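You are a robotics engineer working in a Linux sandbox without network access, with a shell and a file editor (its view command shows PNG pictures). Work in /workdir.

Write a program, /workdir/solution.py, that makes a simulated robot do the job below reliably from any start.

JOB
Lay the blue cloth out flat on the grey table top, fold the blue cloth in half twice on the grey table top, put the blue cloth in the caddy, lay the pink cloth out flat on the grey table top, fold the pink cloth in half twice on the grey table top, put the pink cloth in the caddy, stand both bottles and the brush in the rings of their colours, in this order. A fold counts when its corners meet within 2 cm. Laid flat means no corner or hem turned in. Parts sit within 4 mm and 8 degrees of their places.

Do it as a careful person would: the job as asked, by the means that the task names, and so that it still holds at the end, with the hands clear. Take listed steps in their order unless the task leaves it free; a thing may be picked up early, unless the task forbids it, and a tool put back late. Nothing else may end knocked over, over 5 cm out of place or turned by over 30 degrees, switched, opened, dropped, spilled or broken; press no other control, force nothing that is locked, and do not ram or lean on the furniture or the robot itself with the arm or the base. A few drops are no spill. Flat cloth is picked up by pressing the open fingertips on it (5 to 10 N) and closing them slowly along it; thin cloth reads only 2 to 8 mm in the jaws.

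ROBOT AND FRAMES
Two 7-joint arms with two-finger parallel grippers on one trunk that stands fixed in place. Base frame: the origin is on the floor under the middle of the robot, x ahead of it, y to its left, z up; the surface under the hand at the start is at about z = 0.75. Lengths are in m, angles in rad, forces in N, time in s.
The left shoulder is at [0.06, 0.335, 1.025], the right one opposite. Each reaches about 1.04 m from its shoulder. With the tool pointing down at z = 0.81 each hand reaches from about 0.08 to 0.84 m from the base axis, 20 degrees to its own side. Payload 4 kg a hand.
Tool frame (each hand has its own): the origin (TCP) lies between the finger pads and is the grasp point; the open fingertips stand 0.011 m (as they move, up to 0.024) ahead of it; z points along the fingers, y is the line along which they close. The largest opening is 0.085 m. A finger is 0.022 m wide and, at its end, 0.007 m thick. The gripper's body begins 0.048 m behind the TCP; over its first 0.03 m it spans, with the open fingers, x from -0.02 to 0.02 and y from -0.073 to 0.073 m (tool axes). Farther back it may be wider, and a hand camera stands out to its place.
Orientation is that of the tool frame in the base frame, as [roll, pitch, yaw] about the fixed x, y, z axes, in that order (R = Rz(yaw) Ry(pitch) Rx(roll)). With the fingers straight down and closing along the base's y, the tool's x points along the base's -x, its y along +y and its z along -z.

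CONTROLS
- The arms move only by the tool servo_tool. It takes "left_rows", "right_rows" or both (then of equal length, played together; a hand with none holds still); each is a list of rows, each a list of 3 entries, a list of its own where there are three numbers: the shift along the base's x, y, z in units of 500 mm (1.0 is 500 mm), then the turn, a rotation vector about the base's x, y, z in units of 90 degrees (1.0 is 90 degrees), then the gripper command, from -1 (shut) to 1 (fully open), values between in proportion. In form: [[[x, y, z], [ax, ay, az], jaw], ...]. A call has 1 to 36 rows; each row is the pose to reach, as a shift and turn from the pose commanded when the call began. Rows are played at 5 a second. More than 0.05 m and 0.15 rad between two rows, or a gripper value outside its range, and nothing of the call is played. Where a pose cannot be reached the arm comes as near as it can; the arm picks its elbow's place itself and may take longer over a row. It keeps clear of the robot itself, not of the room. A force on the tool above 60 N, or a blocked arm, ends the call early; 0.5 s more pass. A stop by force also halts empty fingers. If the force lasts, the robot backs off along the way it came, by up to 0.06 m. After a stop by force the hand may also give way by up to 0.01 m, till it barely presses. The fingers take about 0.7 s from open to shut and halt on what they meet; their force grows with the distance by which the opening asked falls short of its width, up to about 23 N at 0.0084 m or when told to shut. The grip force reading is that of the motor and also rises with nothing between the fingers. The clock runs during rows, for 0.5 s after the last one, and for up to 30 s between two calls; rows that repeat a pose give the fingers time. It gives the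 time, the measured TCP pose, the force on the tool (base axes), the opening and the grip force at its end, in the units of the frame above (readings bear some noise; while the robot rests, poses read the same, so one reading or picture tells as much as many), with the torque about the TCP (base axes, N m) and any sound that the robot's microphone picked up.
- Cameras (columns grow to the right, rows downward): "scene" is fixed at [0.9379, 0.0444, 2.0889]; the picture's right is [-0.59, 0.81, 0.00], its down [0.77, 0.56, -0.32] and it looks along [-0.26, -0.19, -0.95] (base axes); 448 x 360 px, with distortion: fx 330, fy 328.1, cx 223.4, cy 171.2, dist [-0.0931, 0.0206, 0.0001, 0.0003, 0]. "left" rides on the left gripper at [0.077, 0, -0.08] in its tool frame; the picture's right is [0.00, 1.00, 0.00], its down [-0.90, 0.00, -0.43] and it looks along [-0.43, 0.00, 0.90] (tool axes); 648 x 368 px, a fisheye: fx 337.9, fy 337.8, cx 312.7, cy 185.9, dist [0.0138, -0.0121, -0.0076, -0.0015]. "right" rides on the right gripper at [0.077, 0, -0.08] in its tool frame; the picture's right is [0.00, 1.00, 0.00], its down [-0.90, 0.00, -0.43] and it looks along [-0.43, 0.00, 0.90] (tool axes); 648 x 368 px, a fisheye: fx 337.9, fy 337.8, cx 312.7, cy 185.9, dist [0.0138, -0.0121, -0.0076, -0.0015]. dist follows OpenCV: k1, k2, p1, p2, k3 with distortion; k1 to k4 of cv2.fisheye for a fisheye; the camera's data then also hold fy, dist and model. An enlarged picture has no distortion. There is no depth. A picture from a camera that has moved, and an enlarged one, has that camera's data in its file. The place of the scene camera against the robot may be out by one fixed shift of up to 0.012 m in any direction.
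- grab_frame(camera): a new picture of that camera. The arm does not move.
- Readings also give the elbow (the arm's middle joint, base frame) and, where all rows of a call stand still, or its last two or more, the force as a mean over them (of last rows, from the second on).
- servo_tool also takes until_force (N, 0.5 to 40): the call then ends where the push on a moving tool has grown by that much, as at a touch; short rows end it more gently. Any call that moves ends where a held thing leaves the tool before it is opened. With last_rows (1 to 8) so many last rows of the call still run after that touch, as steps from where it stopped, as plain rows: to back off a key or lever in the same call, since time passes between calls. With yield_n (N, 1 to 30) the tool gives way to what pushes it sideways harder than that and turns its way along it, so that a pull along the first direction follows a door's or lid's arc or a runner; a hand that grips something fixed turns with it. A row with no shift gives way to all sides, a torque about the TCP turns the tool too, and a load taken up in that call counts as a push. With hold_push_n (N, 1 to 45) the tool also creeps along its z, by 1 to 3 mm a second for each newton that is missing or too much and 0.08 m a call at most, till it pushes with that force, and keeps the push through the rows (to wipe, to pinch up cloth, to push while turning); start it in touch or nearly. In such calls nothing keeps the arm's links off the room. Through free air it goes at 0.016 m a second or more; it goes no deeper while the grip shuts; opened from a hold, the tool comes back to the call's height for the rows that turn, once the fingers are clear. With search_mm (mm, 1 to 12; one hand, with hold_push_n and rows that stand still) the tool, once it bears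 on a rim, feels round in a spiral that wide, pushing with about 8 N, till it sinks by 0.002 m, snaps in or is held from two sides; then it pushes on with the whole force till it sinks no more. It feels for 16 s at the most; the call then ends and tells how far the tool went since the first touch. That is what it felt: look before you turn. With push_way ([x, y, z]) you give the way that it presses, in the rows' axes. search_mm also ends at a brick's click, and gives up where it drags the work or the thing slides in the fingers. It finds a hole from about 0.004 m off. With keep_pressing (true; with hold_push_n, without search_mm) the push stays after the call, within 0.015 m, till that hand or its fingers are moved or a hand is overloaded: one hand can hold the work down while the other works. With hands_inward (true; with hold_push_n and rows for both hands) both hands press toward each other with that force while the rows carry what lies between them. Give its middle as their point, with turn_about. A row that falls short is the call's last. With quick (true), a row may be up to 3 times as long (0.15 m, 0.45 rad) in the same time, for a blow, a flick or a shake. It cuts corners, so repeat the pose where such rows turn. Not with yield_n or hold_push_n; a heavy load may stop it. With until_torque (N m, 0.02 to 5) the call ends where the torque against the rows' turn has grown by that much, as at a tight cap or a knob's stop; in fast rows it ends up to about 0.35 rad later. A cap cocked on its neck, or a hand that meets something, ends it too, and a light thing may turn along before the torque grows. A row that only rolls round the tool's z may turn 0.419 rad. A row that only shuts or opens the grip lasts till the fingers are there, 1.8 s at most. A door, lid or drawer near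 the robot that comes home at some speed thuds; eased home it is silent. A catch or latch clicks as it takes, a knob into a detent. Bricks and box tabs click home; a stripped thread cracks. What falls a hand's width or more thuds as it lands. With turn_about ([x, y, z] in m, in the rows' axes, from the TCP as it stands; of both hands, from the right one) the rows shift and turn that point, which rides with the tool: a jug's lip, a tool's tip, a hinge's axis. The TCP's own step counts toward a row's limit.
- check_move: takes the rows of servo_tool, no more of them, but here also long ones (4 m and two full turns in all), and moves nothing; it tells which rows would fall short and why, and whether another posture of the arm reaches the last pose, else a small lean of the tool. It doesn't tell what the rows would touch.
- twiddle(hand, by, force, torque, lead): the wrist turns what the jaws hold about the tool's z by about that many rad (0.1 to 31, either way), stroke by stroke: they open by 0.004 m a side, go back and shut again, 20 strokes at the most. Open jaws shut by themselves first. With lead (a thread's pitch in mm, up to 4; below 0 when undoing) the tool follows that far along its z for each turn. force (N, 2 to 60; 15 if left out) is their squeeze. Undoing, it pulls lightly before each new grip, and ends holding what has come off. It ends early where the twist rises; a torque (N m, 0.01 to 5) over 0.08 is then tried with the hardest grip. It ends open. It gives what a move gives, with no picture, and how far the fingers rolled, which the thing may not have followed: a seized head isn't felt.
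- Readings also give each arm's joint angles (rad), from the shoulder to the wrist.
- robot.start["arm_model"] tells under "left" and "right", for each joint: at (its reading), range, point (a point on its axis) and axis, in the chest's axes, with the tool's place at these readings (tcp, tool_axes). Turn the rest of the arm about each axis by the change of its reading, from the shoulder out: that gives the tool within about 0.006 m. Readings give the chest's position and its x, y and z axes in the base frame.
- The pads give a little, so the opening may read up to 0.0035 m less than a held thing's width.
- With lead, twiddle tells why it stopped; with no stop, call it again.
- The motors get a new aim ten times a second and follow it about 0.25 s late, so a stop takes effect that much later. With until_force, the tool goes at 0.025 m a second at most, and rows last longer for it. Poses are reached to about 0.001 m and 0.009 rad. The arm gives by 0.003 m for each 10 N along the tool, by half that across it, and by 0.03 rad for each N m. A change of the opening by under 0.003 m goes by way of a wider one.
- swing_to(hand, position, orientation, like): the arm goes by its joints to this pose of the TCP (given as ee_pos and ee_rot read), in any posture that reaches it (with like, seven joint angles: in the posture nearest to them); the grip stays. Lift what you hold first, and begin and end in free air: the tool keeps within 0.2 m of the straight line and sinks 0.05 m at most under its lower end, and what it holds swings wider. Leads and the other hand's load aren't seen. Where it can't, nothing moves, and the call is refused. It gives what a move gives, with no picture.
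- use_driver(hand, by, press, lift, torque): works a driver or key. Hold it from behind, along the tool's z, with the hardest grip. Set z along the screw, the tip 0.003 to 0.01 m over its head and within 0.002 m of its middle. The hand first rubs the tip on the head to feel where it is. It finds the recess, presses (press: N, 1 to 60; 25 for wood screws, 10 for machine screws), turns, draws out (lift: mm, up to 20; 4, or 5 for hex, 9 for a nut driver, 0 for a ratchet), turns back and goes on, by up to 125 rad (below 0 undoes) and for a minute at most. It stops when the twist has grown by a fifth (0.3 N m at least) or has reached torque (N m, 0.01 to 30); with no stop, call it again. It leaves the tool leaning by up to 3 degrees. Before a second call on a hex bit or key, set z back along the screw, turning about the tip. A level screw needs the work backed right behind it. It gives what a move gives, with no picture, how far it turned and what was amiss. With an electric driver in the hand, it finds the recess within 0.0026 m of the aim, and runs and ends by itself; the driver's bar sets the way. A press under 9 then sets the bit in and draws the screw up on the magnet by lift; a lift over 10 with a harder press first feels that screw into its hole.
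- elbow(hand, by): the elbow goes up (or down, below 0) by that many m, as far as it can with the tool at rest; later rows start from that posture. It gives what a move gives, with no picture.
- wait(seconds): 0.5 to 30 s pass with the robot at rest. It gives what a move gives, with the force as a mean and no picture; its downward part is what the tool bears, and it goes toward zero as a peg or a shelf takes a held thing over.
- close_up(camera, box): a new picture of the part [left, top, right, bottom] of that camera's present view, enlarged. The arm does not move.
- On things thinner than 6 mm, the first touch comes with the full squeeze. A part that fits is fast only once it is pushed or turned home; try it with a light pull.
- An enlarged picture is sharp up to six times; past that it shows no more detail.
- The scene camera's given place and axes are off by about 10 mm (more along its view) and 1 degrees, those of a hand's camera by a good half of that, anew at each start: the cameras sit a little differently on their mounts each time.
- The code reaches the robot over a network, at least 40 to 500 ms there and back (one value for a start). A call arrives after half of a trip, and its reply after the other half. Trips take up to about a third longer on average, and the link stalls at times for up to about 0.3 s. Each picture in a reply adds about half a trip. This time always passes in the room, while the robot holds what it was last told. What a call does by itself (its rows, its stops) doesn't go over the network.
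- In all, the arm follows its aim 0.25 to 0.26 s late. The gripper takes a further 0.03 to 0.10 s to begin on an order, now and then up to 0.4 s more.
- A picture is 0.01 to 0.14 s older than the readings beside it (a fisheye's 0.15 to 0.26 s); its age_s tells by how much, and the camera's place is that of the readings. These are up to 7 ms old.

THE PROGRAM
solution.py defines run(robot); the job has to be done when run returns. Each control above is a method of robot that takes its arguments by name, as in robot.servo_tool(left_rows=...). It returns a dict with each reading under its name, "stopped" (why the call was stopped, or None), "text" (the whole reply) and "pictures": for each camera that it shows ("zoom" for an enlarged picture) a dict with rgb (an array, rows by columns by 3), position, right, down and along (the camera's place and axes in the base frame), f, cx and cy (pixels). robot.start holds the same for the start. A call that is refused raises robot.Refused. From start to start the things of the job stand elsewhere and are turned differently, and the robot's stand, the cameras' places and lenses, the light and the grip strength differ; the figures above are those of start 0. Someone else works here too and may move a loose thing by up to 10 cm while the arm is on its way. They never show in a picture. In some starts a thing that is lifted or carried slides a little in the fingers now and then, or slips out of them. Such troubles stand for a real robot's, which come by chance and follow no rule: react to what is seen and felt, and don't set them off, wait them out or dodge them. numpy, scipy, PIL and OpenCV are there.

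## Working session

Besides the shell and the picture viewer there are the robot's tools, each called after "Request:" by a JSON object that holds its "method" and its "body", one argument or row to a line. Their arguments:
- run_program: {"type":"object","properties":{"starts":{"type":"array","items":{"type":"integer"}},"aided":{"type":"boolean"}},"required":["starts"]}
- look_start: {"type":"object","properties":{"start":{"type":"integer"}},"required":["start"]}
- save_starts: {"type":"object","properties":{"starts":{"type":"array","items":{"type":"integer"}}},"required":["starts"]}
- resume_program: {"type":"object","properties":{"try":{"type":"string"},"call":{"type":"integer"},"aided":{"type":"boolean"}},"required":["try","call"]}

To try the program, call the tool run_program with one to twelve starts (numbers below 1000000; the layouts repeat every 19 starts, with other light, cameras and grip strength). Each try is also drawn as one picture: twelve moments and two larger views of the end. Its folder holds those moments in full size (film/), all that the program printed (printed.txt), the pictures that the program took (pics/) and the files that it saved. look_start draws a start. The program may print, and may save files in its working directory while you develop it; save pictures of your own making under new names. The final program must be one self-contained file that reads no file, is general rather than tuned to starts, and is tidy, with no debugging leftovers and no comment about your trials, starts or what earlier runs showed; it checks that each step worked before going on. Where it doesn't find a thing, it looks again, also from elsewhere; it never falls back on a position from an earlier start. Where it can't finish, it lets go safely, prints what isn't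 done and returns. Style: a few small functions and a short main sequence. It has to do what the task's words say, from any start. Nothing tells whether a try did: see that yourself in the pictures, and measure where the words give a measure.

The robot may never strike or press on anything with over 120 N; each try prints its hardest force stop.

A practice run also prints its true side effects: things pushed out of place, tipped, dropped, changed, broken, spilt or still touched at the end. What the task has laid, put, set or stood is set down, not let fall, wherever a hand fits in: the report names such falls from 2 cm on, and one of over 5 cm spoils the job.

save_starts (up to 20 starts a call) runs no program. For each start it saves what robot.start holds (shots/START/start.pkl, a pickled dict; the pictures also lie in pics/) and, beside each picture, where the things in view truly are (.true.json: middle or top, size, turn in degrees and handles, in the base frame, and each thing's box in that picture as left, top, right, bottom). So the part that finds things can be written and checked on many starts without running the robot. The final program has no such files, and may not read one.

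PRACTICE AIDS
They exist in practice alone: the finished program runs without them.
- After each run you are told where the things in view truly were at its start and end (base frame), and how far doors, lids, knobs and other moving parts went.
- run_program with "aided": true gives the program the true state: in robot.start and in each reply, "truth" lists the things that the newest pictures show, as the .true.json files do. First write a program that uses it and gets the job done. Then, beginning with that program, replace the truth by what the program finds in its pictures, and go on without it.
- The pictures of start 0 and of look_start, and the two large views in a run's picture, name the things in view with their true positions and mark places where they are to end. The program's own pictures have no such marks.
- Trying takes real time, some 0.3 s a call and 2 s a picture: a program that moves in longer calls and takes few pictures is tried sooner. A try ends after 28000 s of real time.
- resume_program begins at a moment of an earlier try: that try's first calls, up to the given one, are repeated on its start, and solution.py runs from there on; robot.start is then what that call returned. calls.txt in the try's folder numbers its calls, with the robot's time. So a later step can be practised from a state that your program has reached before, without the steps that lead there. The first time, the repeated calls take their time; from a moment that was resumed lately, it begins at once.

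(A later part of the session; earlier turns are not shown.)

```bash
cd /workdir; ls; ls dev; wc -l dev/*.py; cat dev/a_core.py
```

```text
dev
pics
runs
shots
solution.py
start0
a_core.py
all.py
b_see.py
brief.py
c_cloth.py
d_fold.py
debug.py
e_parts.py
last.sh
mk.sh
mont.py
old
ortho.py
sheet.py
show.sh
sub.py
v.sh
x.py
y.py
z.py
  197 dev/a_core.py
   12 dev/all.py
  109 dev/b_see.py
   23 dev/brief.py
  297 dev/c_cloth.py
  107 dev/d_fold.py
   73 dev/debug.py
  160 dev/e_parts.py
   13 dev/mont.py
   27 dev/ortho.py
   11 dev/sheet.py
   14 dev/sub.py
    9 dev/x.py
   49 dev/y.py
   20 dev/z.py
 1121 total
"""Flattens, folds and stows two cloths, then stands two bottles and a brush in their rings.

A pose is [x, y, z of the shut fingertips, yaw, tip toward x, tip toward y, opening], its angles in degrees.
"""
import itertools
from collections import namedtuple

import cv2
import numpy as np
from scipy.ndimage import gaussian_filter1d, minimum_filter1d
from scipy.optimize import least_squares, minimize
from scipy.spatial.transform import Rotation

TABLE = 0.75
OPEN = 0.085
HANDS = ("left", "right")
SIDE = {"left": 1, "right": -1}
OTHER = {"left": "right", "right": "left"}
SHOULDER = {hand: np.array([0.06, 0.335 * SIDE[hand], 1.025]) for hand in HANDS}
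ARM_LENGTH, HAND_LENGTH, FINGERTIP = 0.715, 0.334, 0.024
X, Y, Z = np.eye(3)
# Side offset and yaw of a resting hand. A high yaw keeps the left elbow in, clear of the wall.
REST = {"left": (0.23, 250), "right": (-0.3, -150)}
BRISK = dict(speed=0.35, spin=16, quick=True)


class Unfinished(Exception):
    """A step of the job could not be done."""


# ---------------------------------------------------------------- geometry

def norm(v):
    return np.linalg.norm(v, axis=-1)


def unit(v):
    return np.asarray(v, float) / (norm(v)[..., None] + 1e-12)


def across(v):
    return np.array([-v[1], v[0]])


def heading(degrees):
    return np.array([np.cos(np.radians(degrees)), np.sin(np.radians(degrees))])


def bearing(v):
    return np.degrees(np.arctan2(v[1], v[0]))


def nearest(angle, to, period=360):
    return to + (angle - to + period / 2) % period - period / 2


def at(xy, height):
    return np.array([xy[0], xy[1], TABLE + height])


def attitude(yaw, tip_x=0.0, tip_y=0.0):
    """Fingers down, then tipped; at yaw 0 they close along y and the camera is on the robot's side."""
    return (Rotation.from_rotvec([tip_y, -tip_x, 0], degrees=True)
            * Rotation.from_euler("ZY", [yaw, 180], degrees=True))


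def make_pose(xy, height, yaw, tip=(0, 0), opening=0.0):
    return np.array([*at(xy, height), yaw, *tip, opening])


def changed(pose, shift=(0, 0), rise=0.0, tip=(0, 0), opening=None):
    return pose + [*shift, rise, 0, *tip, 0 if opening is None else opening - pose[6]]


def outward(hand, xy):
    return unit(np.asarray(xy[:2]) - SHOULDER[hand][:2])


def behind(pose, distance):
    return pose[:3] - distance * attitude(*pose[3:6]).apply(Z)


def stretch(hand, pose):
    return norm(behind(pose, HAND_LENGTH) - SHOULDER[hand])


def in_reach(hand, pose):
    return stretch(hand, pose) < ARM_LENGTH


def reaching(hand, pose):
    """The pose with the fingers tipped away from the shoulder as far as it takes to reach it."""
    poses = [changed(pose, tip=tip * outward(hand, pose)) for tip in range(0, 70, 3)]
    return next((pose for pose in poses if in_reach(hand, pose)), poses[-1])


def wrist_allows(hand, xy, yaw):
    return -2 < (yaw - bearing(outward(hand, xy))) * SIDE[hand] < 325


# ---------------------------------------------------------------- the robot

class Rig:
    """The robot, with the commanded pose of each hand and the measured error of each camera mount."""

    def __init__(self, robot):
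        self.robot, self.reply = robot, robot.start
        self.pose, self.mount = {}, {}
        self.between = self.reply["left_ee_pos"][1] - REST["left"][0]
        for hand in HANDS:
            yaw = SIDE[hand] * (160 - np.degrees(self.reply[hand + "_joint angles"][6]))
            self.read_pose(hand, yaw, min(OPEN, self.width(hand)))

    def width(self, hand):
        return self.reply[hand + "_width"]

    def measured(self, hand):
        turn = Rotation.from_euler("xyz", self.reply[hand + "_ee_rot"])
        return self.reply[hand + "_ee_pos"] + FINGERTIP * turn.apply(Z), turn

    def read_pose(self, hand, near_yaw, opening):
        place, turn = self.measured(hand)
        fingers = turn.apply(Z)
        tip = unit(fingers[:2]) * np.degrees(np.arccos(np.clip(-fingers[2], -1, 1)))
        yaw = bearing((attitude(0) * attitude(0, *tip).inv() * turn).apply(-X))
        self.pose[hand] = np.array([*place, nearest(yaw, near_yaw), *tip, opening])

    def miss(self, hand, pose):
        """How far the hand is from a pose, a turn counted over a lever of 0.13 m."""
        place, turn = self.measured(hand)
        return max(norm(place - pose[:3]), 0.13 * (turn * attitude(*pose[3:6]).inv()).magnitude())

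    def rows(self, paths):
        def row(start, pose):
            turn = (attitude(*pose[3:6]) * attitude(*start[3:6]).inv()).as_rotvec()
            shift, jaw = behind(pose, FINGERTIP) - behind(start, FINGERTIP), np.clip(2 * pose[6] / OPEN - 1, -1, 1)
            return [(shift / 0.5).tolist(), (turn / (np.pi / 2)).tolist(), float(jaw)]
        return {hand + "_rows": [row(self.pose[hand], pose) for pose in path] for hand, path in paths.items()}

    def sampled(self, paths, speed, spin):
        paths = {hand: np.vstack([self.pose[hand], *path]) for hand, path in paths.items()}
        legs = np.array([np.diff(path, axis=0) for path in paths.values()])
        counts = np.maximum(norm(legs[..., :3]) * 5 / speed, norm(legs[..., 3:6]) / spin).max(axis=0)
        knots = np.r_[0, np.cumsum(np.maximum(1, np.ceil(counts)))]
        return {hand: np.array([np.interp(np.arange(1, knots[-1] + 1), knots, c) for c in path.T]).T
                for hand, path in paths.items()}

    def move(self, paths, speed=0.22, spin=7, **options):
        """Takes one hand or both through their lists of poses; tells whether they arrived."""
        paths = self.sampled(paths, speed, spin)
        for first in range(0, max(map(len, paths.values())), 36):
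            part = {hand: path[first:first + 36] for hand, path in paths.items()}
            self.reply = self.robot.servo_tool(**self.rows(part), **options)
            for hand, path in part.items():
                self.pose[hand] = path[-1]
                if self.reply["stopped"] or self.miss(hand, path[-1]) > 0.0035:
                    self.read_pose(hand, path[-1, 3], path[-1, 6])
            if self.reply["stopped"]:
                return False
        return all(self.miss(hand, path[-1]) < 0.012 for hand, path in paths.items())

    def wait(self, seconds):
        self.reply = self.robot.wait(seconds=seconds)

    def picture(self, camera, box=None):
        reply = self.robot.close_up(camera=camera, box=box) if box else self.robot.grab_frame(camera=camera)
        return remounted(reply["pictures"]["zoom" if box else camera], self.mount.get(camera, np.zeros(6)))


def rest_pose(rig, hand):
    return make_pose((0.52, rig.between + REST[hand][0]), 0.26, REST[hand][1], opening=OPEN)


def travel(rig, goals, height=0.12):
    """Takes hands up, over and down to their goals, and a hand with none to rest; tells whether they arrived."""
    resting = [h for h in HANDS if h not in goals and rig.miss(h, rest_pose(rig, h)) > 0.02]
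    ends = {h: goals.get(h, rest_pose(rig, h)) for h in HANDS}

    def above(hand, poses):
        pose, gap = poses[hand], (poses[hand] - poses[OTHER[hand]])[:2]
        return reaching(hand, changed(pose, unit(gap) * max(0, 0.2 - norm(gap)) / 2, max(0, TABLE + height - pose[2])))
    paths = {h: [above(h, rig.pose), above(h, ends), ends[h]] for h in [*goals, *resting]}
    if paths:
        rig.move(paths, **BRISK)
    for hand in resting:
        straighten(rig, hand)
    return all(rig.miss(hand, goal) < 0.012 for hand, goal in goals.items())


def straighten(rig, hand):
    """Swings a resting arm back to a plain posture if its elbow has wandered."""
    pose, joints = rest_pose(rig, hand), rig.reply[hand + "_joint angles"]
    if rig.miss(hand, pose) > 0.02 or joints[1] < 0.1 or not -0.6 < joints[2] < 1.4:
        rig.reply = rig.robot.swing_to(hand=hand, position=behind(pose, FINGERTIP).tolist(),
                                       orientation=attitude(*pose[3:6]).as_euler("xyz").tolist(),
                                       like=[0.3, 0.4, 0.1, 1.4, 0, 1.35, float(np.radians(160 - abs(pose[3])))])
        rig.read_pose(hand, pose[3], rig.pose[hand][6])
```

```bash
cd /workdir; cat dev/b_see.py
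```

```text
# ---------------------------------------------------------------- cameras

CAMERA_ON_TOOL = np.array([0.077, 0.0, -0.08 - FINGERTIP])
WIDE, NARROW = [130, 30, 496, 230], [170, 20, 456, 240]
LEFT_VIEW = dict(yaw=180, slant=(-5, 14), distance=0.36)
# Hue, its tolerance and the least saturation, in OpenCV's units.
COLOURS = {"blue": (106, 9, 95), "pink": (169, 9, 50),
           "teal": (86, 9, 110), "red": (0, 7, 110), "yellow": (23, 9, 110)}


def axes(pic):
    return np.array([pic["right"], pic["down"], pic["along"]])


def remounted(pic, error):
    """The picture with its camera shifted and turned by the error of the mount."""
    right, down, along = Rotation.from_rotvec(error[3:]).as_matrix().T @ axes(pic)
    return dict(pic, position=pic["position"] + error[:3] @ axes(pic), right=right, down=down, along=along)


def lens(pic):
    matrix = np.array([[pic["f"], 0, pic["cx"]], [0, pic.get("fy", pic["f"]), pic["cy"]], [0, 0, 1]])
    return cv2.fisheye if pic.get("model") == "fisheye" else cv2, matrix, np.array(pic.get("dist", [0.0] * 4))


def rays(pic, pixels):
    model, matrix, dist = lens(pic)
    flat = model.undistortPoints(np.asarray(pixels, float).reshape(-1, 1, 2), matrix, dist).reshape(-1, 2)
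    return unit(flat @ axes(pic)[:2] + pic["along"])


def on_plane(pic, pixels, height):
    way = rays(pic, pixels)
    return (pic["position"] + way * (TABLE + height - pic["position"][2]) / np.minimum(way[:, 2:], -0.01))[:, :2]


def pixels_of(pic, xy, height):
    """Where places at that height are in a picture that has no distortion."""
    seen = (xy - pic["position"][:2]) @ axes(pic).T[:2] + (TABLE + height - pic["position"][2]) * axes(pic)[:, 2]
    return (pic["f"] * seen[..., :2] / np.maximum(seen[..., 2:], 0.01) + [pic["cx"], pic["cy"]]).astype(np.float32)


def colour_mask(pic, colour):
    """Pixels of that colour, after the cast that the grey things show is taken out."""
    rgb = cv2.GaussianBlur(pic["rgb"], (0, 0), 0.8)
    grey = cv2.inRange(cv2.cvtColor(rgb, cv2.COLOR_RGB2HSV), (0, 0, 50), (180, 80, 245))
    cast = np.array(cv2.mean(rgb, grey)[:3]) + 1
    hsv = cv2.cvtColor((rgb * (cast.min() / cast)).astype(np.uint8), cv2.COLOR_RGB2HSV).astype(int)
    hue, tolerance, saturation = COLOURS[colour]
    near = np.abs((hsv[..., 0] - hue + 90) % 180 - 90) <= tolerance
    return (near & (hsv[..., 1] >= saturation) & (hsv[..., 2] >= 18)).astype(np.uint8)


def view(rig, hand, xy, distance=0.42, yaw=90, slant=(0, 0), box=WIDE):
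    """A hand camera's picture of a place on the table, from as nearly above as the arm reaches."""
    def pose(extra):
        tip = slant + extra * outward(hand, xy) - 15 * heading(yaw * SIDE[hand])
        gaze = attitude(yaw * SIDE[hand], *tip).apply(CAMERA_ON_TOOL + distance * np.array([-0.259, 0, 0.966]))
        return np.array([*(at(xy, 0) - gaze), yaw * SIDE[hand], *tip, OPEN])
    poses = [pose(extra) for extra in range(0, 46, 3)]
    goal = next((p for p in poses if in_reach(hand, p)), poses[-1])
    travel(rig, {hand: goal})
    rig.wait(0.5)
    return rig.picture(hand, box)


def outlooks(rig, xy):
    """Pictures of the table round xy: the scene camera's, then the hands' from one place after another."""
    travel(rig, {})
    scene = rig.picture("scene")
    half = np.array(scene["rgb"].shape[1::-1]) // 5
    centre = np.clip(pixels_of(scene, np.asarray(xy), 0), half, 4 * half).astype(int)
    yield rig.picture("scene", [*(centre - half).tolist(), *(centre + half).tolist()])
    for shift in ((0, 0), (0, -0.15), (-0.15, 0), (0.15, 0), (0, 0.2), (0, -0.4)):
        spot = np.add(xy, shift)
        yield view(rig, "left", spot, **LEFT_VIEW) if spot[1] > rig.between + 0.1 else view(rig, "right", spot)


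def features(pic):
    grey = cv2.createCLAHE(4.0, (8, 8)).apply(cv2.cvtColor(pic["rgb"], cv2.COLOR_RGB2GRAY))
    points, codes = cv2.SIFT_create(4000, contrastThreshold=0.01).detectAndCompute(grey, None)
    return np.array([point.pt for point in points]), codes


def matches(first, second):
    pairs = [a for a, b in cv2.BFMatcher().knnMatch(first[1], second[1], 2) if a.distance < 0.75 * b.distance]
    return first[0][[m.queryIdx for m in pairs]], second[0][[m.trainIdx for m in pairs]]


def calibrate(rig, hand, xy):
    """Finds the mount error with which four views of the cloth's weave at xy agree."""
    yaws = (30, 80, 130, 200) if hand == "right" else (290, 255, 215, 175)
    views = zip((0.3, 0.24, 0.36, 0.27), yaws, ((20, 0), (0, -10 * SIDE[hand]), (0, 0), (-8, 0)))
    pics = [view(rig, hand, xy, *style, NARROW) for style in views]
    found = [features(pic) for pic in pics]
    pairs = [(i, j, *matches(found[i], found[j])) for i, j in itertools.combinations(range(len(pics)), 2)]

    def gaps(error):
        true = [remounted(pic, error) for pic in pics]
        return np.concatenate([0.05 * error] + [
            unit(np.cross(rays(true[i], a), rays(true[j], b))) @ (true[i]["position"] - true[j]["position"])
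            for i, j, a, b in pairs if len(a)])
    error = np.zeros(6)
    for scale in (0.003, 0.0005):
        error = least_squares(gaps, error, loss="cauchy", f_scale=scale).x
    if np.sum(np.abs(gaps(error)) < 0.0005) > 100 and norm(error[:3]) < 0.02 and norm(error[3:]) < 0.035:
        rig.mount[hand] = error
```

```bash
cd /workdir; cat dev/c_cloth.py dev/d_fold.py
```

```text
# ---------------------------------------------------------------- seeing cloth

CLOTH = 0.26  # side of a cloth
STEP = 0.002  # spacing of the points of an outline


def area(outline):
    return cv2.contourArea(outline.astype(np.float32))


def middle(outline):
    return (outline.min(axis=0) + outline.max(axis=0)) / 2


def depth_in(outline, xy):
    return cv2.pointPolygonTest(outline.astype(np.float32), (float(xy[0]), float(xy[1])), True)


def cloth_outline(pic, colour, height=0.003):
    """The cloth's outline on the table, anticlockwise, and whether all of it is in the picture."""
    mask = cv2.morphologyEx(colour_mask(pic, colour), cv2.MORPH_CLOSE, np.ones((3, 3)))
    blobs = cv2.findContours(mask, cv2.RETR_EXTERNAL, cv2.CHAIN_APPROX_NONE)[0]
    if not blobs:
        return None, False
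    pixels = max(blobs, key=cv2.contourArea)[:, 0]
    points = on_plane(pic, gaussian_filter1d(pixels.astype(float), 1.0, axis=0, mode="wrap"), height)
    if area(points) < 0.003:
        return None, False
    run = np.r_[0, np.cumsum(norm(np.diff(points, axis=0)))]
    outline = np.array([np.interp(np.arange(0, run[-1], STEP), run, c) for c in points.T]).T
    return outline, pixels.min() > 0 and (pixels < np.array(mask.shape[::-1]) - 1).all()


def locate_cloth(rig, colour):
    """Roughly where the cloth lies, by the scene camera or else by looking about with the hands."""
    travel(rig, {})
    outline, _ = cloth_outline(rig.picture("scene"), colour, 0.015)
    for hand, xy in (("left", (0.55, 0.25)), ("right", (0.55, 0.0)), ("right", (0.55, -0.3))):
        if outline is None:
            view(rig, hand, xy)
            outline, _ = cloth_outline(rig.picture(hand), colour, 0.015)
    if outline is None:
        raise Unfinished(f"the {colour} cloth is not to be seen")
    return middle(outline)


def see_cloth(rig, colour, xy, hand="right"):
    """The outline of the cloth, which is expected near xy."""
    for _ in range(4):
        style = dict(yaw=180, slant=(-5, 14), distance=0.36) if hand == "left" else {}
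        outline, whole = cloth_outline(view(rig, hand, xy, **style), colour)
        if whole and norm(middle(outline) - xy) < 0.08:
            return outline
        xy = locate_cloth(rig, colour) if outline is None else middle(outline)
    raise Unfinished(f"there is no clear view of the {colour} cloth")


def tips(outline):
    """The outline's points: their index, and how much each looks like a corner of the cloth (0 to 1)."""
    def angles(reach):
        back, ahead = (np.roll(outline, k, axis=0) - outline for k in (reach, -reach))
        return (bearing(back.T) - bearing(ahead.T)) % 360
    fine, plain, broad = angles(4), angles(9), angles(22)
    found = np.flatnonzero((plain == minimum_filter1d(plain, 17, mode="wrap")) & (plain < 145))
    unlike = (np.maximum(0, fine - 105) / 35) ** 2 + ((plain - 88) / 40) ** 2 + ((broad - 88) / 35) ** 2
    return [(i, 1 / (1 + unlike[i])) for i in found]


def fit_box(outline):
    """Corners of the four straight sides that fit the outline: near right, far right, far left, near left."""
    centre, size, angle = cv2.minAreaRect(outline.astype(np.float32))
    ways = [heading(nearest(angle, 0, 90) + turn) for turn in (180, 270, 0, 90)]
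    lines = []
    for way in ways:
        out, along = (outline - centre) @ way, (outline - centre) @ across(way)
        side = (out > 0) & (np.abs(along) < 0.8 * np.abs(along).max())
        if side.sum() < 2:
            side = out > 0
        dx, dy, x, y = cv2.fitLine(outline[side].astype(np.float32) * 1000, cv2.DIST_L1, 0, 0.01, 0.001).ravel()
        lines.append(np.cross([x / 1000, y / 1000, 1], [dx, dy, 0]))
    meets = np.cross(lines, np.roll(lines, -1, axis=0))
    return meets[:, :2] / (meets[:, 2:] + 1e-12)


def box_faults(outline, box):
    """The length of each side, the gap at each corner, and the outline's largest stray from the box."""
    sides = norm(box - np.roll(box, -1, axis=0))
    gaps = np.array([norm(outline - corner).min() for corner in box])
    return sides, gaps, max(abs(depth_in(box, point)) for point in outline)


# ---------------------------------------------------------------- handling cloth

FLAP = 0.021  # an edge swept in over this width stands up between the fingers without doubling over
PINCH = 0.05  # opening with which a pinch begins


def holds_cloth(rig, hand):
    return rig.width(hand) > 0.0008


def leaning(xy, yaw, back, lean, opening=0.0):
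    """Fingertips on the table at xy, the wrist leaning toward `back`."""
    return make_pose(xy, 0.011 * abs(np.sin(np.radians(lean))), yaw, -lean * back, opening)


def grip_pose(hand, xy, yaw, back, leans):
    """A pinch at xy with the first of the leans that the arm reaches."""
    poses = [leaning(xy, yaw, back, lean, PINCH) for lean in leans]
    return next((pose for pose in poses if in_reach(hand, pose)), None)


def pair_poses(left, right):
    """Pinches for both hands that close across the line between them, or None if the hands cannot."""
    gap, poses = norm(left - right), {}
    for hand, xy, back in (("left", left, unit(left - right)), ("right", right, unit(right - left))):
        yaw, least = nearest(bearing(-back), 270 * SIDE[hand]), np.interp(gap, (0.09, 0.16), (12, 4))
        if not wrist_allows(hand, xy, yaw):
            yaw, least = yaw - 180 * SIDE[hand], np.interp(gap, (0.12, 0.21), (32, 6))
        poses[hand] = grip_pose(hand, xy, yaw, back, [*np.arange(least, 32, 4), *([0, -6, -12] if gap > 0.19 else [])])
        if poses[hand] is None:
            return None
    return poses


def pinch_spot(outline, tip, way):
    """Where to pinch near a tip, closing across `way`, so that the inner finger stands on cloth."""
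    offsets = np.arange(-0.07, 0.071, STEP)
    for inset in (0.018, 0.024, 0.03, 0.036, 0.042):
        on = [s for s in offsets if depth_in(outline, tip + inset * way + s * across(way)) > 0]
        if len(on) * STEP > 0.038:
            break
    if not on:
        return tip + 0.02 * unit(middle(outline) - tip)
    offset = on[0] + 0.009 if abs(on[0]) < abs(on[-1]) else on[-1] - 0.009
    return tip + inset * way + offset * across(way)


def drawn_back(opening):
    """How far open fingertips stand behind shut ones."""
    return 0.013 * (max(0, opening - 0.015) / 0.07) ** 2


def pinch(rig, poses, sweeps=None, force=8, steps=8):
    """Presses the open fingertips down and shuts them, each hand shifting by its sweep; gives the hands that hold."""
    if not travel(rig, {h: changed(pose, rise=0.03) for h, pose in poses.items()}):
        return []
    rig.move({h: [changed(pose, rise=0.002 - drawn_back(pose[6]))] for h, pose in poses.items()}, speed=0.05)

    def closing(hand, share):
        opening = poses[hand][6]
        rise = drawn_back(opening) - drawn_back((1 - share) * opening)
        return changed(rig.pose[hand], share * (sweeps or {}).get(hand, np.zeros(2)), rise, opening=(1 - share) * opening)
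    rig.move({h: [closing(h, share) for share in (0, 0, *np.linspace(0, 1, steps), 1)] for h in poses}, hold_push_n=force)
    rig.move({h: [changed(rig.pose[h], rise=0.025)] for h in poses}, speed=0.1)
    return [hand for hand in poses if holds_cloth(rig, hand)]


def take_edge(rig, clamps, ways, depth=FLAP, force=8):
    """Gathers an edge: the inner finger stays and clamps the cloth, the outer one sweeps the edge in to it."""
    opening = depth + 0.012
    return pinch(rig, {h: changed(pose, -ways[h] * opening / 2, opening=opening) for h, pose in clamps.items()},
                 {h: way * opening / 2 for h, way in ways.items()}, force)


def withdraw(rig, hand):
    """Takes an empty hand away from the other one, which stays."""
    away = unit((rig.pose[hand] - rig.pose[OTHER[hand]])[:2])
    rig.move({hand: [reaching(hand, changed(rig.pose[hand], 0.06 * away, 0.06, opening=PINCH)),
                     changed(rest_pose(rig, hand), (0, 0.08 * SIDE[hand]))]}, **BRISK)


def let_go(rig, hands, way, wipe=0.045, opening=0.035):
    """Opens away from the cloth, and strokes the pinched hem out along `way` with the inner finger."""
    stations = ((0, 0), (0, 0), (wipe, 0), (wipe, 0), (wipe, 0.03))
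    rig.move({h: [changed(rig.pose[h], (opening / 2 + shift) * way, rise, opening=opening)
                  for shift, rise in stations] for h in hands}, speed=0.07)


def trail(rig, hand, start, end):
    """Lets the cloth hang from one hand, then draws it out on the table from start to end."""
    way, yaw = unit(end - start), nearest(bearing(end - start) + 90, 205 * SIDE[hand], 180)
    up = changed(rig.pose[hand], 0.25 * (start - rig.pose[hand][:2]), 0.22)
    top = make_pose(start, 0.37, yaw, 25 * outward(hand, start))
    if rig.move({hand: [reaching(hand, up), reaching(hand, top)]}, spin=12, quick=True):
        rig.move({hand: [reaching(hand, make_pose(end - 0.03 * way, 0.036, yaw)),
                         reaching(hand, make_pose(end, 0.009, yaw))]}, speed=0.18)
    let_go(rig, [hand], way)


def spread(rig, place):
    """Lifts the cloth with both hands, pulls it taut and lays it down toward the robot."""
    yaws = {hand: nearest(90, rig.pose[hand][3] - bearing(rig.pose["left"] - rig.pose["right"]) + 90, 180)
            for hand in HANDS}

    def poses(gap, *stations):
        centre = place[1] + max(0, gap - 0.22) / 2
        leans = {h: 20 if abs(yaws[h]) < 180 and gap < 0.21 else 8 for h in HANDS}
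        return {h: [reaching(h, make_pose((place[0] + x, centre + SIDE[h] * gap / 2), height, yaws[h],
                                          (tip, -leans[h] * SIDE[h]))) for x, height, tip in stations] for h in HANDS}

    def apart():
        return norm(rig.pose["left"][:2] - rig.pose["right"][:2])
    top, edge = (CLOTH / 2 + 0.07, CLOTH + 0.03, 35), -CLOTH / 2
    if rig.move(poses(apart(), (0.08, 0.22, 20), top)):
        if apart() < 0.16:
            rig.wait(0.5)
        rig.move(poses(1.36 * CLOTH, top), speed=0.025, until_force=3)
    held = [hand for hand in HANDS if holds_cloth(rig, hand)]
    if len(held) == 2:
        rig.move(poses(apart() - 0.006, (edge + 0.07, 0.026, 0), (edge + 0.025, 0.006, 0)), speed=0.18)
        let_go(rig, HANDS, -X[:2])
        return []
    return held


def best_single(outline, hand, dice):
    """A pinch for one hand at the likeliest corner within its reach."""
    centre, choices = middle(outline), []
    for i, likeness in tips(outline):
        way = unit(outline[norm(outline - outline[i]) < 0.03].mean(axis=0) - outline[i])
        choices.append((likeness + 3 * norm(outline[i] - centre) + dice(), outline[i] + 0.02 * way, across(way)))
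    choices.sort(key=lambda choice: -choice[0])
    for _, xy, back in choices + [(0, centre, -outward(hand, centre))]:
        back = -back if back @ outward(hand, xy) > 0 else back
        pose = grip_pose(hand, xy, nearest(bearing(back), 205 * SIDE[hand], 180), back, range(0, 25, 4))
        if pose is not None:
            return {hand: pose}
    return None


def best_pair(outline, last, dice):
    """Pinches at the two tips likeliest to be neighbouring corners, other than those held last."""
    choices = []
    for (i, first), (j, second) in itertools.combinations(tips(outline), 2):
        gap = norm(outline[i] - outline[j])
        if gap > 0.14:
            straight = gap / (STEP * min(j - i, len(outline) - j + i))
            again = sum(norm(last - outline[k]).min() < 0.06 for k in (i, j)) if len(last) == 2 else 0
            handy = abs(outline[i, 1] - outline[j, 1]) / gap
            score = (first + second + 2 * straight + 1 / (1 + ((gap - 0.25) / 0.05) ** 2)
                     + 0.25 * handy - 0.2 * again ** 2 + dice())
            choices.append((score, *sorted((outline[i], outline[j]), key=lambda p: -p[1])))
    for _, left, right in sorted(choices, key=lambda choice: -choice[0]):
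        way = unit(left - right)
        poses = pair_poses(pinch_spot(outline, left, -way), pinch_spot(outline, right, way))
        if poses:
            return poses
    return None


def fetch(rig, colour, start, end):
    """Takes the cloth from where it lies with the left hand and draws it out from start to end."""
    random = np.random.default_rng(0)
    xy = locate_cloth(rig, colour)
    for attempt in range(6):
        outline = see_cloth(rig, colour, xy, "left")
        xy, poses = middle(outline), best_single(outline, "left", lambda: random.normal(0, 0.2 * attempt))
        if poses and pinch(rig, poses):
            return trail(rig, "left", start, end)
    raise Unfinished(f"the {colour} cloth could not be picked up")


def is_flat(outline):
    sides, gaps, stray = box_faults(outline, fit_box(outline))
    return np.abs(sides - CLOTH).max() < 0.012 and gaps.max() < 0.007 and stray < 0.008


def flatten(rig, colour, place):
    """Spreads the cloth again and again, by ever better corners, till it lies flat; gives its outline."""
    random, last = np.random.default_rng(int(rig.reply["time"])), []
    for attempt in range(ROUNDS):
        outline = see_cloth(rig, colour, place)
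        if is_flat(outline):
            return outline

        def dice():
            return random.normal(0, min(0.3, 0.04 * attempt))
        poses = best_pair(outline, last, dice) or best_single(outline, "left", dice) or best_single(outline, "right", dice)
        if not poses:
            break
        if area(outline) > 0.58 * CLOTH ** 2:
            ways = {h: max((s * heading(pose[3] + 90) for s in (1, -1)), key=lambda way: depth_in(outline, pose[:2] + 0.02 * way))
                    for h, pose in poses.items()}
            held = take_edge(rig, {h: changed(pose, (FLAP - 0.009) * ways[h]) for h, pose in poses.items()}, ways)
        else:
            held = pinch(rig, poses)
        last = []
        if len(held) == 2:
            held = spread(rig, place)
            last = [] if held else np.array([rig.pose[h][:2] + [0.035, 0] for h in HANDS])
        if held:
            withdraw(rig, OTHER[held[0]])
            trail(rig, held[0], place + [0, 0.03 - 0.14 * SIDE[held[0]]], place + [0, 0.03 + 0.12 * SIDE[held[0]]])
    raise Unfinished(f"the {colour} cloth does not lie flat")


# ---------------------------------------------------------------- folding

def fold_plan(corners, goals, leans):
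    """For each hand the pose that clamps its corner and the one that lays it on its goal, and the fold's way."""
    way, takes, lays = unit(goals.sum(axis=0) - corners.sum(axis=0)), {}, {}
    slack = max(0, norm(goals[0] - goals[1]) - norm(corners[0] - corners[1])) / 2
    for hand, corner, goal, lean in zip(HANDS, corners, goals, leans):
        back = across(way) * np.sign((corner - corners.mean(axis=0)) @ across(way))
        yaw = nearest(bearing(-back), 140 * SIDE[hand])
        takes[hand] = leaning(corner + FLAP * way - INSET * back, yaw, back, lean)
        lays[hand] = leaning(goal - (FLAP - 0.005) * way - (INSET + slack) * back, yaw, back, lean)
    return takes, lays, way


def plan_stretch(plan):
    takes, lays, way = plan
    return max(0.7, *(stretch(h, pose) for h in HANDS
                      for pose in (changed(takes[h], -0.02 * way, 0.03), changed(lays[h], 0.045 * way, 0.03))))


def left_behind(rig, hand, colour, way):
    """Whether a layer of the lifted edge still lies outside the fingers."""
    pic = rig.picture(hand, [213, 100, 413, 300])
    pixels = np.argwhere(colour_mask(pic, colour)[::4, ::4])[:, ::-1] * 4
    if not len(pixels):
        return False
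    points = on_plane(pic, pixels, 0.003) - rig.pose[hand][:2]
    count = np.sum((points @ way < -0.008) & (norm(points) < 0.05))
    log("NOTE behind", hand, count)
    return count > 40


def fold(rig, colour, plans, clear):
    takes, lays, way = min(plans, key=plan_stretch)
    held = take_edge(rig, takes, dict.fromkeys(HANDS, way), force=10)
    peek(rig)
    [left_behind(rig, h, colour, way) for h in HANDS]
    arc = ((0.2, 0.055), (0.5, 0.075), (0.8, 0.045), (1, 0.012), (1, 0))
    rig.move({h: [changed(takes[h], share * (lays[h] - takes[h])[:2], height + clear) for share, height in arc]
              for h in HANDS}, speed=0.12)
    let_go(rig, HANDS, way, FLAP + 0.012, 0.024)


def first_fold(rig, colour, box):
    leans = sorted(itertools.product(range(0, 37, 4), repeat=2), key=sum)
    fold(rig, colour, [fold_plan(box[[3, 0]], box[[2, 1]], lean) for lean in leans], 0.007)


# The second fold's path: how far along its way, and how high.
OVER = ((-0.02, 0.09), (-0.115, 0.135), (-0.115, 0.135), (-0.05, 0.09), (0.03, 0.025), (0.05, 0.012))


def ridge_plans(ends):
    """Ways to pinch both ends of a line, closing across it, and to lay it over to one side."""
    for spots, side, lean in itertools.product((ends, ends[::-1]), (1, -1), (10, 4, 16, -2, 22, -8, 28, -14, 34)):
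        backs = unit(spots - spots[::-1])
        poses = {h: leaning(xy, nearest(bearing(-back), 140 * SIDE[h]), back, angle, RIDGE)
                 for h, xy, back, angle in zip(HANDS, spots, backs, (lean, 20 - lean))}
        way = side * across(backs[0])
        yield max(0.68, *(stretch(h, changed(poses[h], along * way, height))
                          for h in HANDS for along, height in (*OVER, (0.1, 0.03)))), poses, way


def second_fold(rig, colour, box):
    """Lifts the strip by its middle till both halves hang, and lays them down sideways."""
    ends = (box[[0, 1]] + box[[3, 2]]) / 2
    inward = across(unit(box[2] - box[1]))
    ends = ends[1] + np.outer([(ends[0] - ends[1]) @ inward - 0.011, 0.018], inward)
    worst, poses, way = min(ridge_plans(ends), key=lambda plan: plan[0])
    log("NOTE plan %.3f" % worst); globals()["WAY"] = way
    pinch(rig, poses)
    shut = {h: changed(pose, opening=0) for h, pose in poses.items()}
    rig.move({h: [changed(pose, rise=0.06)] for h, pose in shut.items()}, speed=0.08)
    far = max(HANDS, key=lambda h: poses[h][0])
    rig.move({far: [changed(shut[far], rise=height, opening=opening)
                    for height, opening in ((0.045, 0), (0.045, 0.035), (0.022, 0.035))]}, speed=0.05)
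    snap(rig, far)
    rig.move({far: [changed(shut[far], rise=0.022)]}, speed=0.05)
    log("WIDTHS", [rig.width(h) for h in HANDS])
    snap(rig, far)
    shut[far] = changed(shut[far], rise=-0.015)
    def path(part):
        return {h: [reaching(h, changed(pose, along * way, max(height, 0.012 + (0.015 if h == far else 0)))) for along, height in part] for h, pose in shut.items()}
    rig.move(path(OVER[:3]), speed=0.12)
    peek(rig); snap(rig, far)
    rig.move(path(OVER[3:]), speed=0.12)
    let_go(rig, HANDS, way, 0.035)


def stow(rig, box, way, centre, axis):
    """Takes the folded cloth by the back of its last fold and lays it in the half of the caddy toward `axis`."""
    spine = box[np.argsort(box @ way)[:2]]
    way = across(unit(spine[0] - spine[1])) * np.sign(across(spine[0] - spine[1]) @ way)
    yaw = nearest(bearing(way) + 90, -180, 180)
    take_edge(rig, {"right": grip_pose("right", spine.mean(axis=0) + 0.04 * way, yaw, heading(yaw), range(0, 33, 4))}, {"right": way}, 0.04, 10)
    snap(rig, "right")
    turned = yaw + nearest(bearing(axis) - bearing(way), 0)
    stations = ((0.15, 0.19), (0.15, 0.125), (0.115, 0.085), (0.05, 0.03), (0.04, 0.015))
    path = [reaching("right", pose) for pose in (
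        changed(rig.pose["right"], 0.04 * way, 0.07), changed(rig.pose["right"], 0.04 * way, 0.17),
        *(make_pose(centre + along * axis, height, turned) for along, height in stations))]
    rig.move({"right": path[:4]}, speed=0.15)
    peek(rig)
    rig.move({"right": path[4:]}, speed=0.15)
    let_go(rig, ["right"], -axis, 0.025, 0.022)
```

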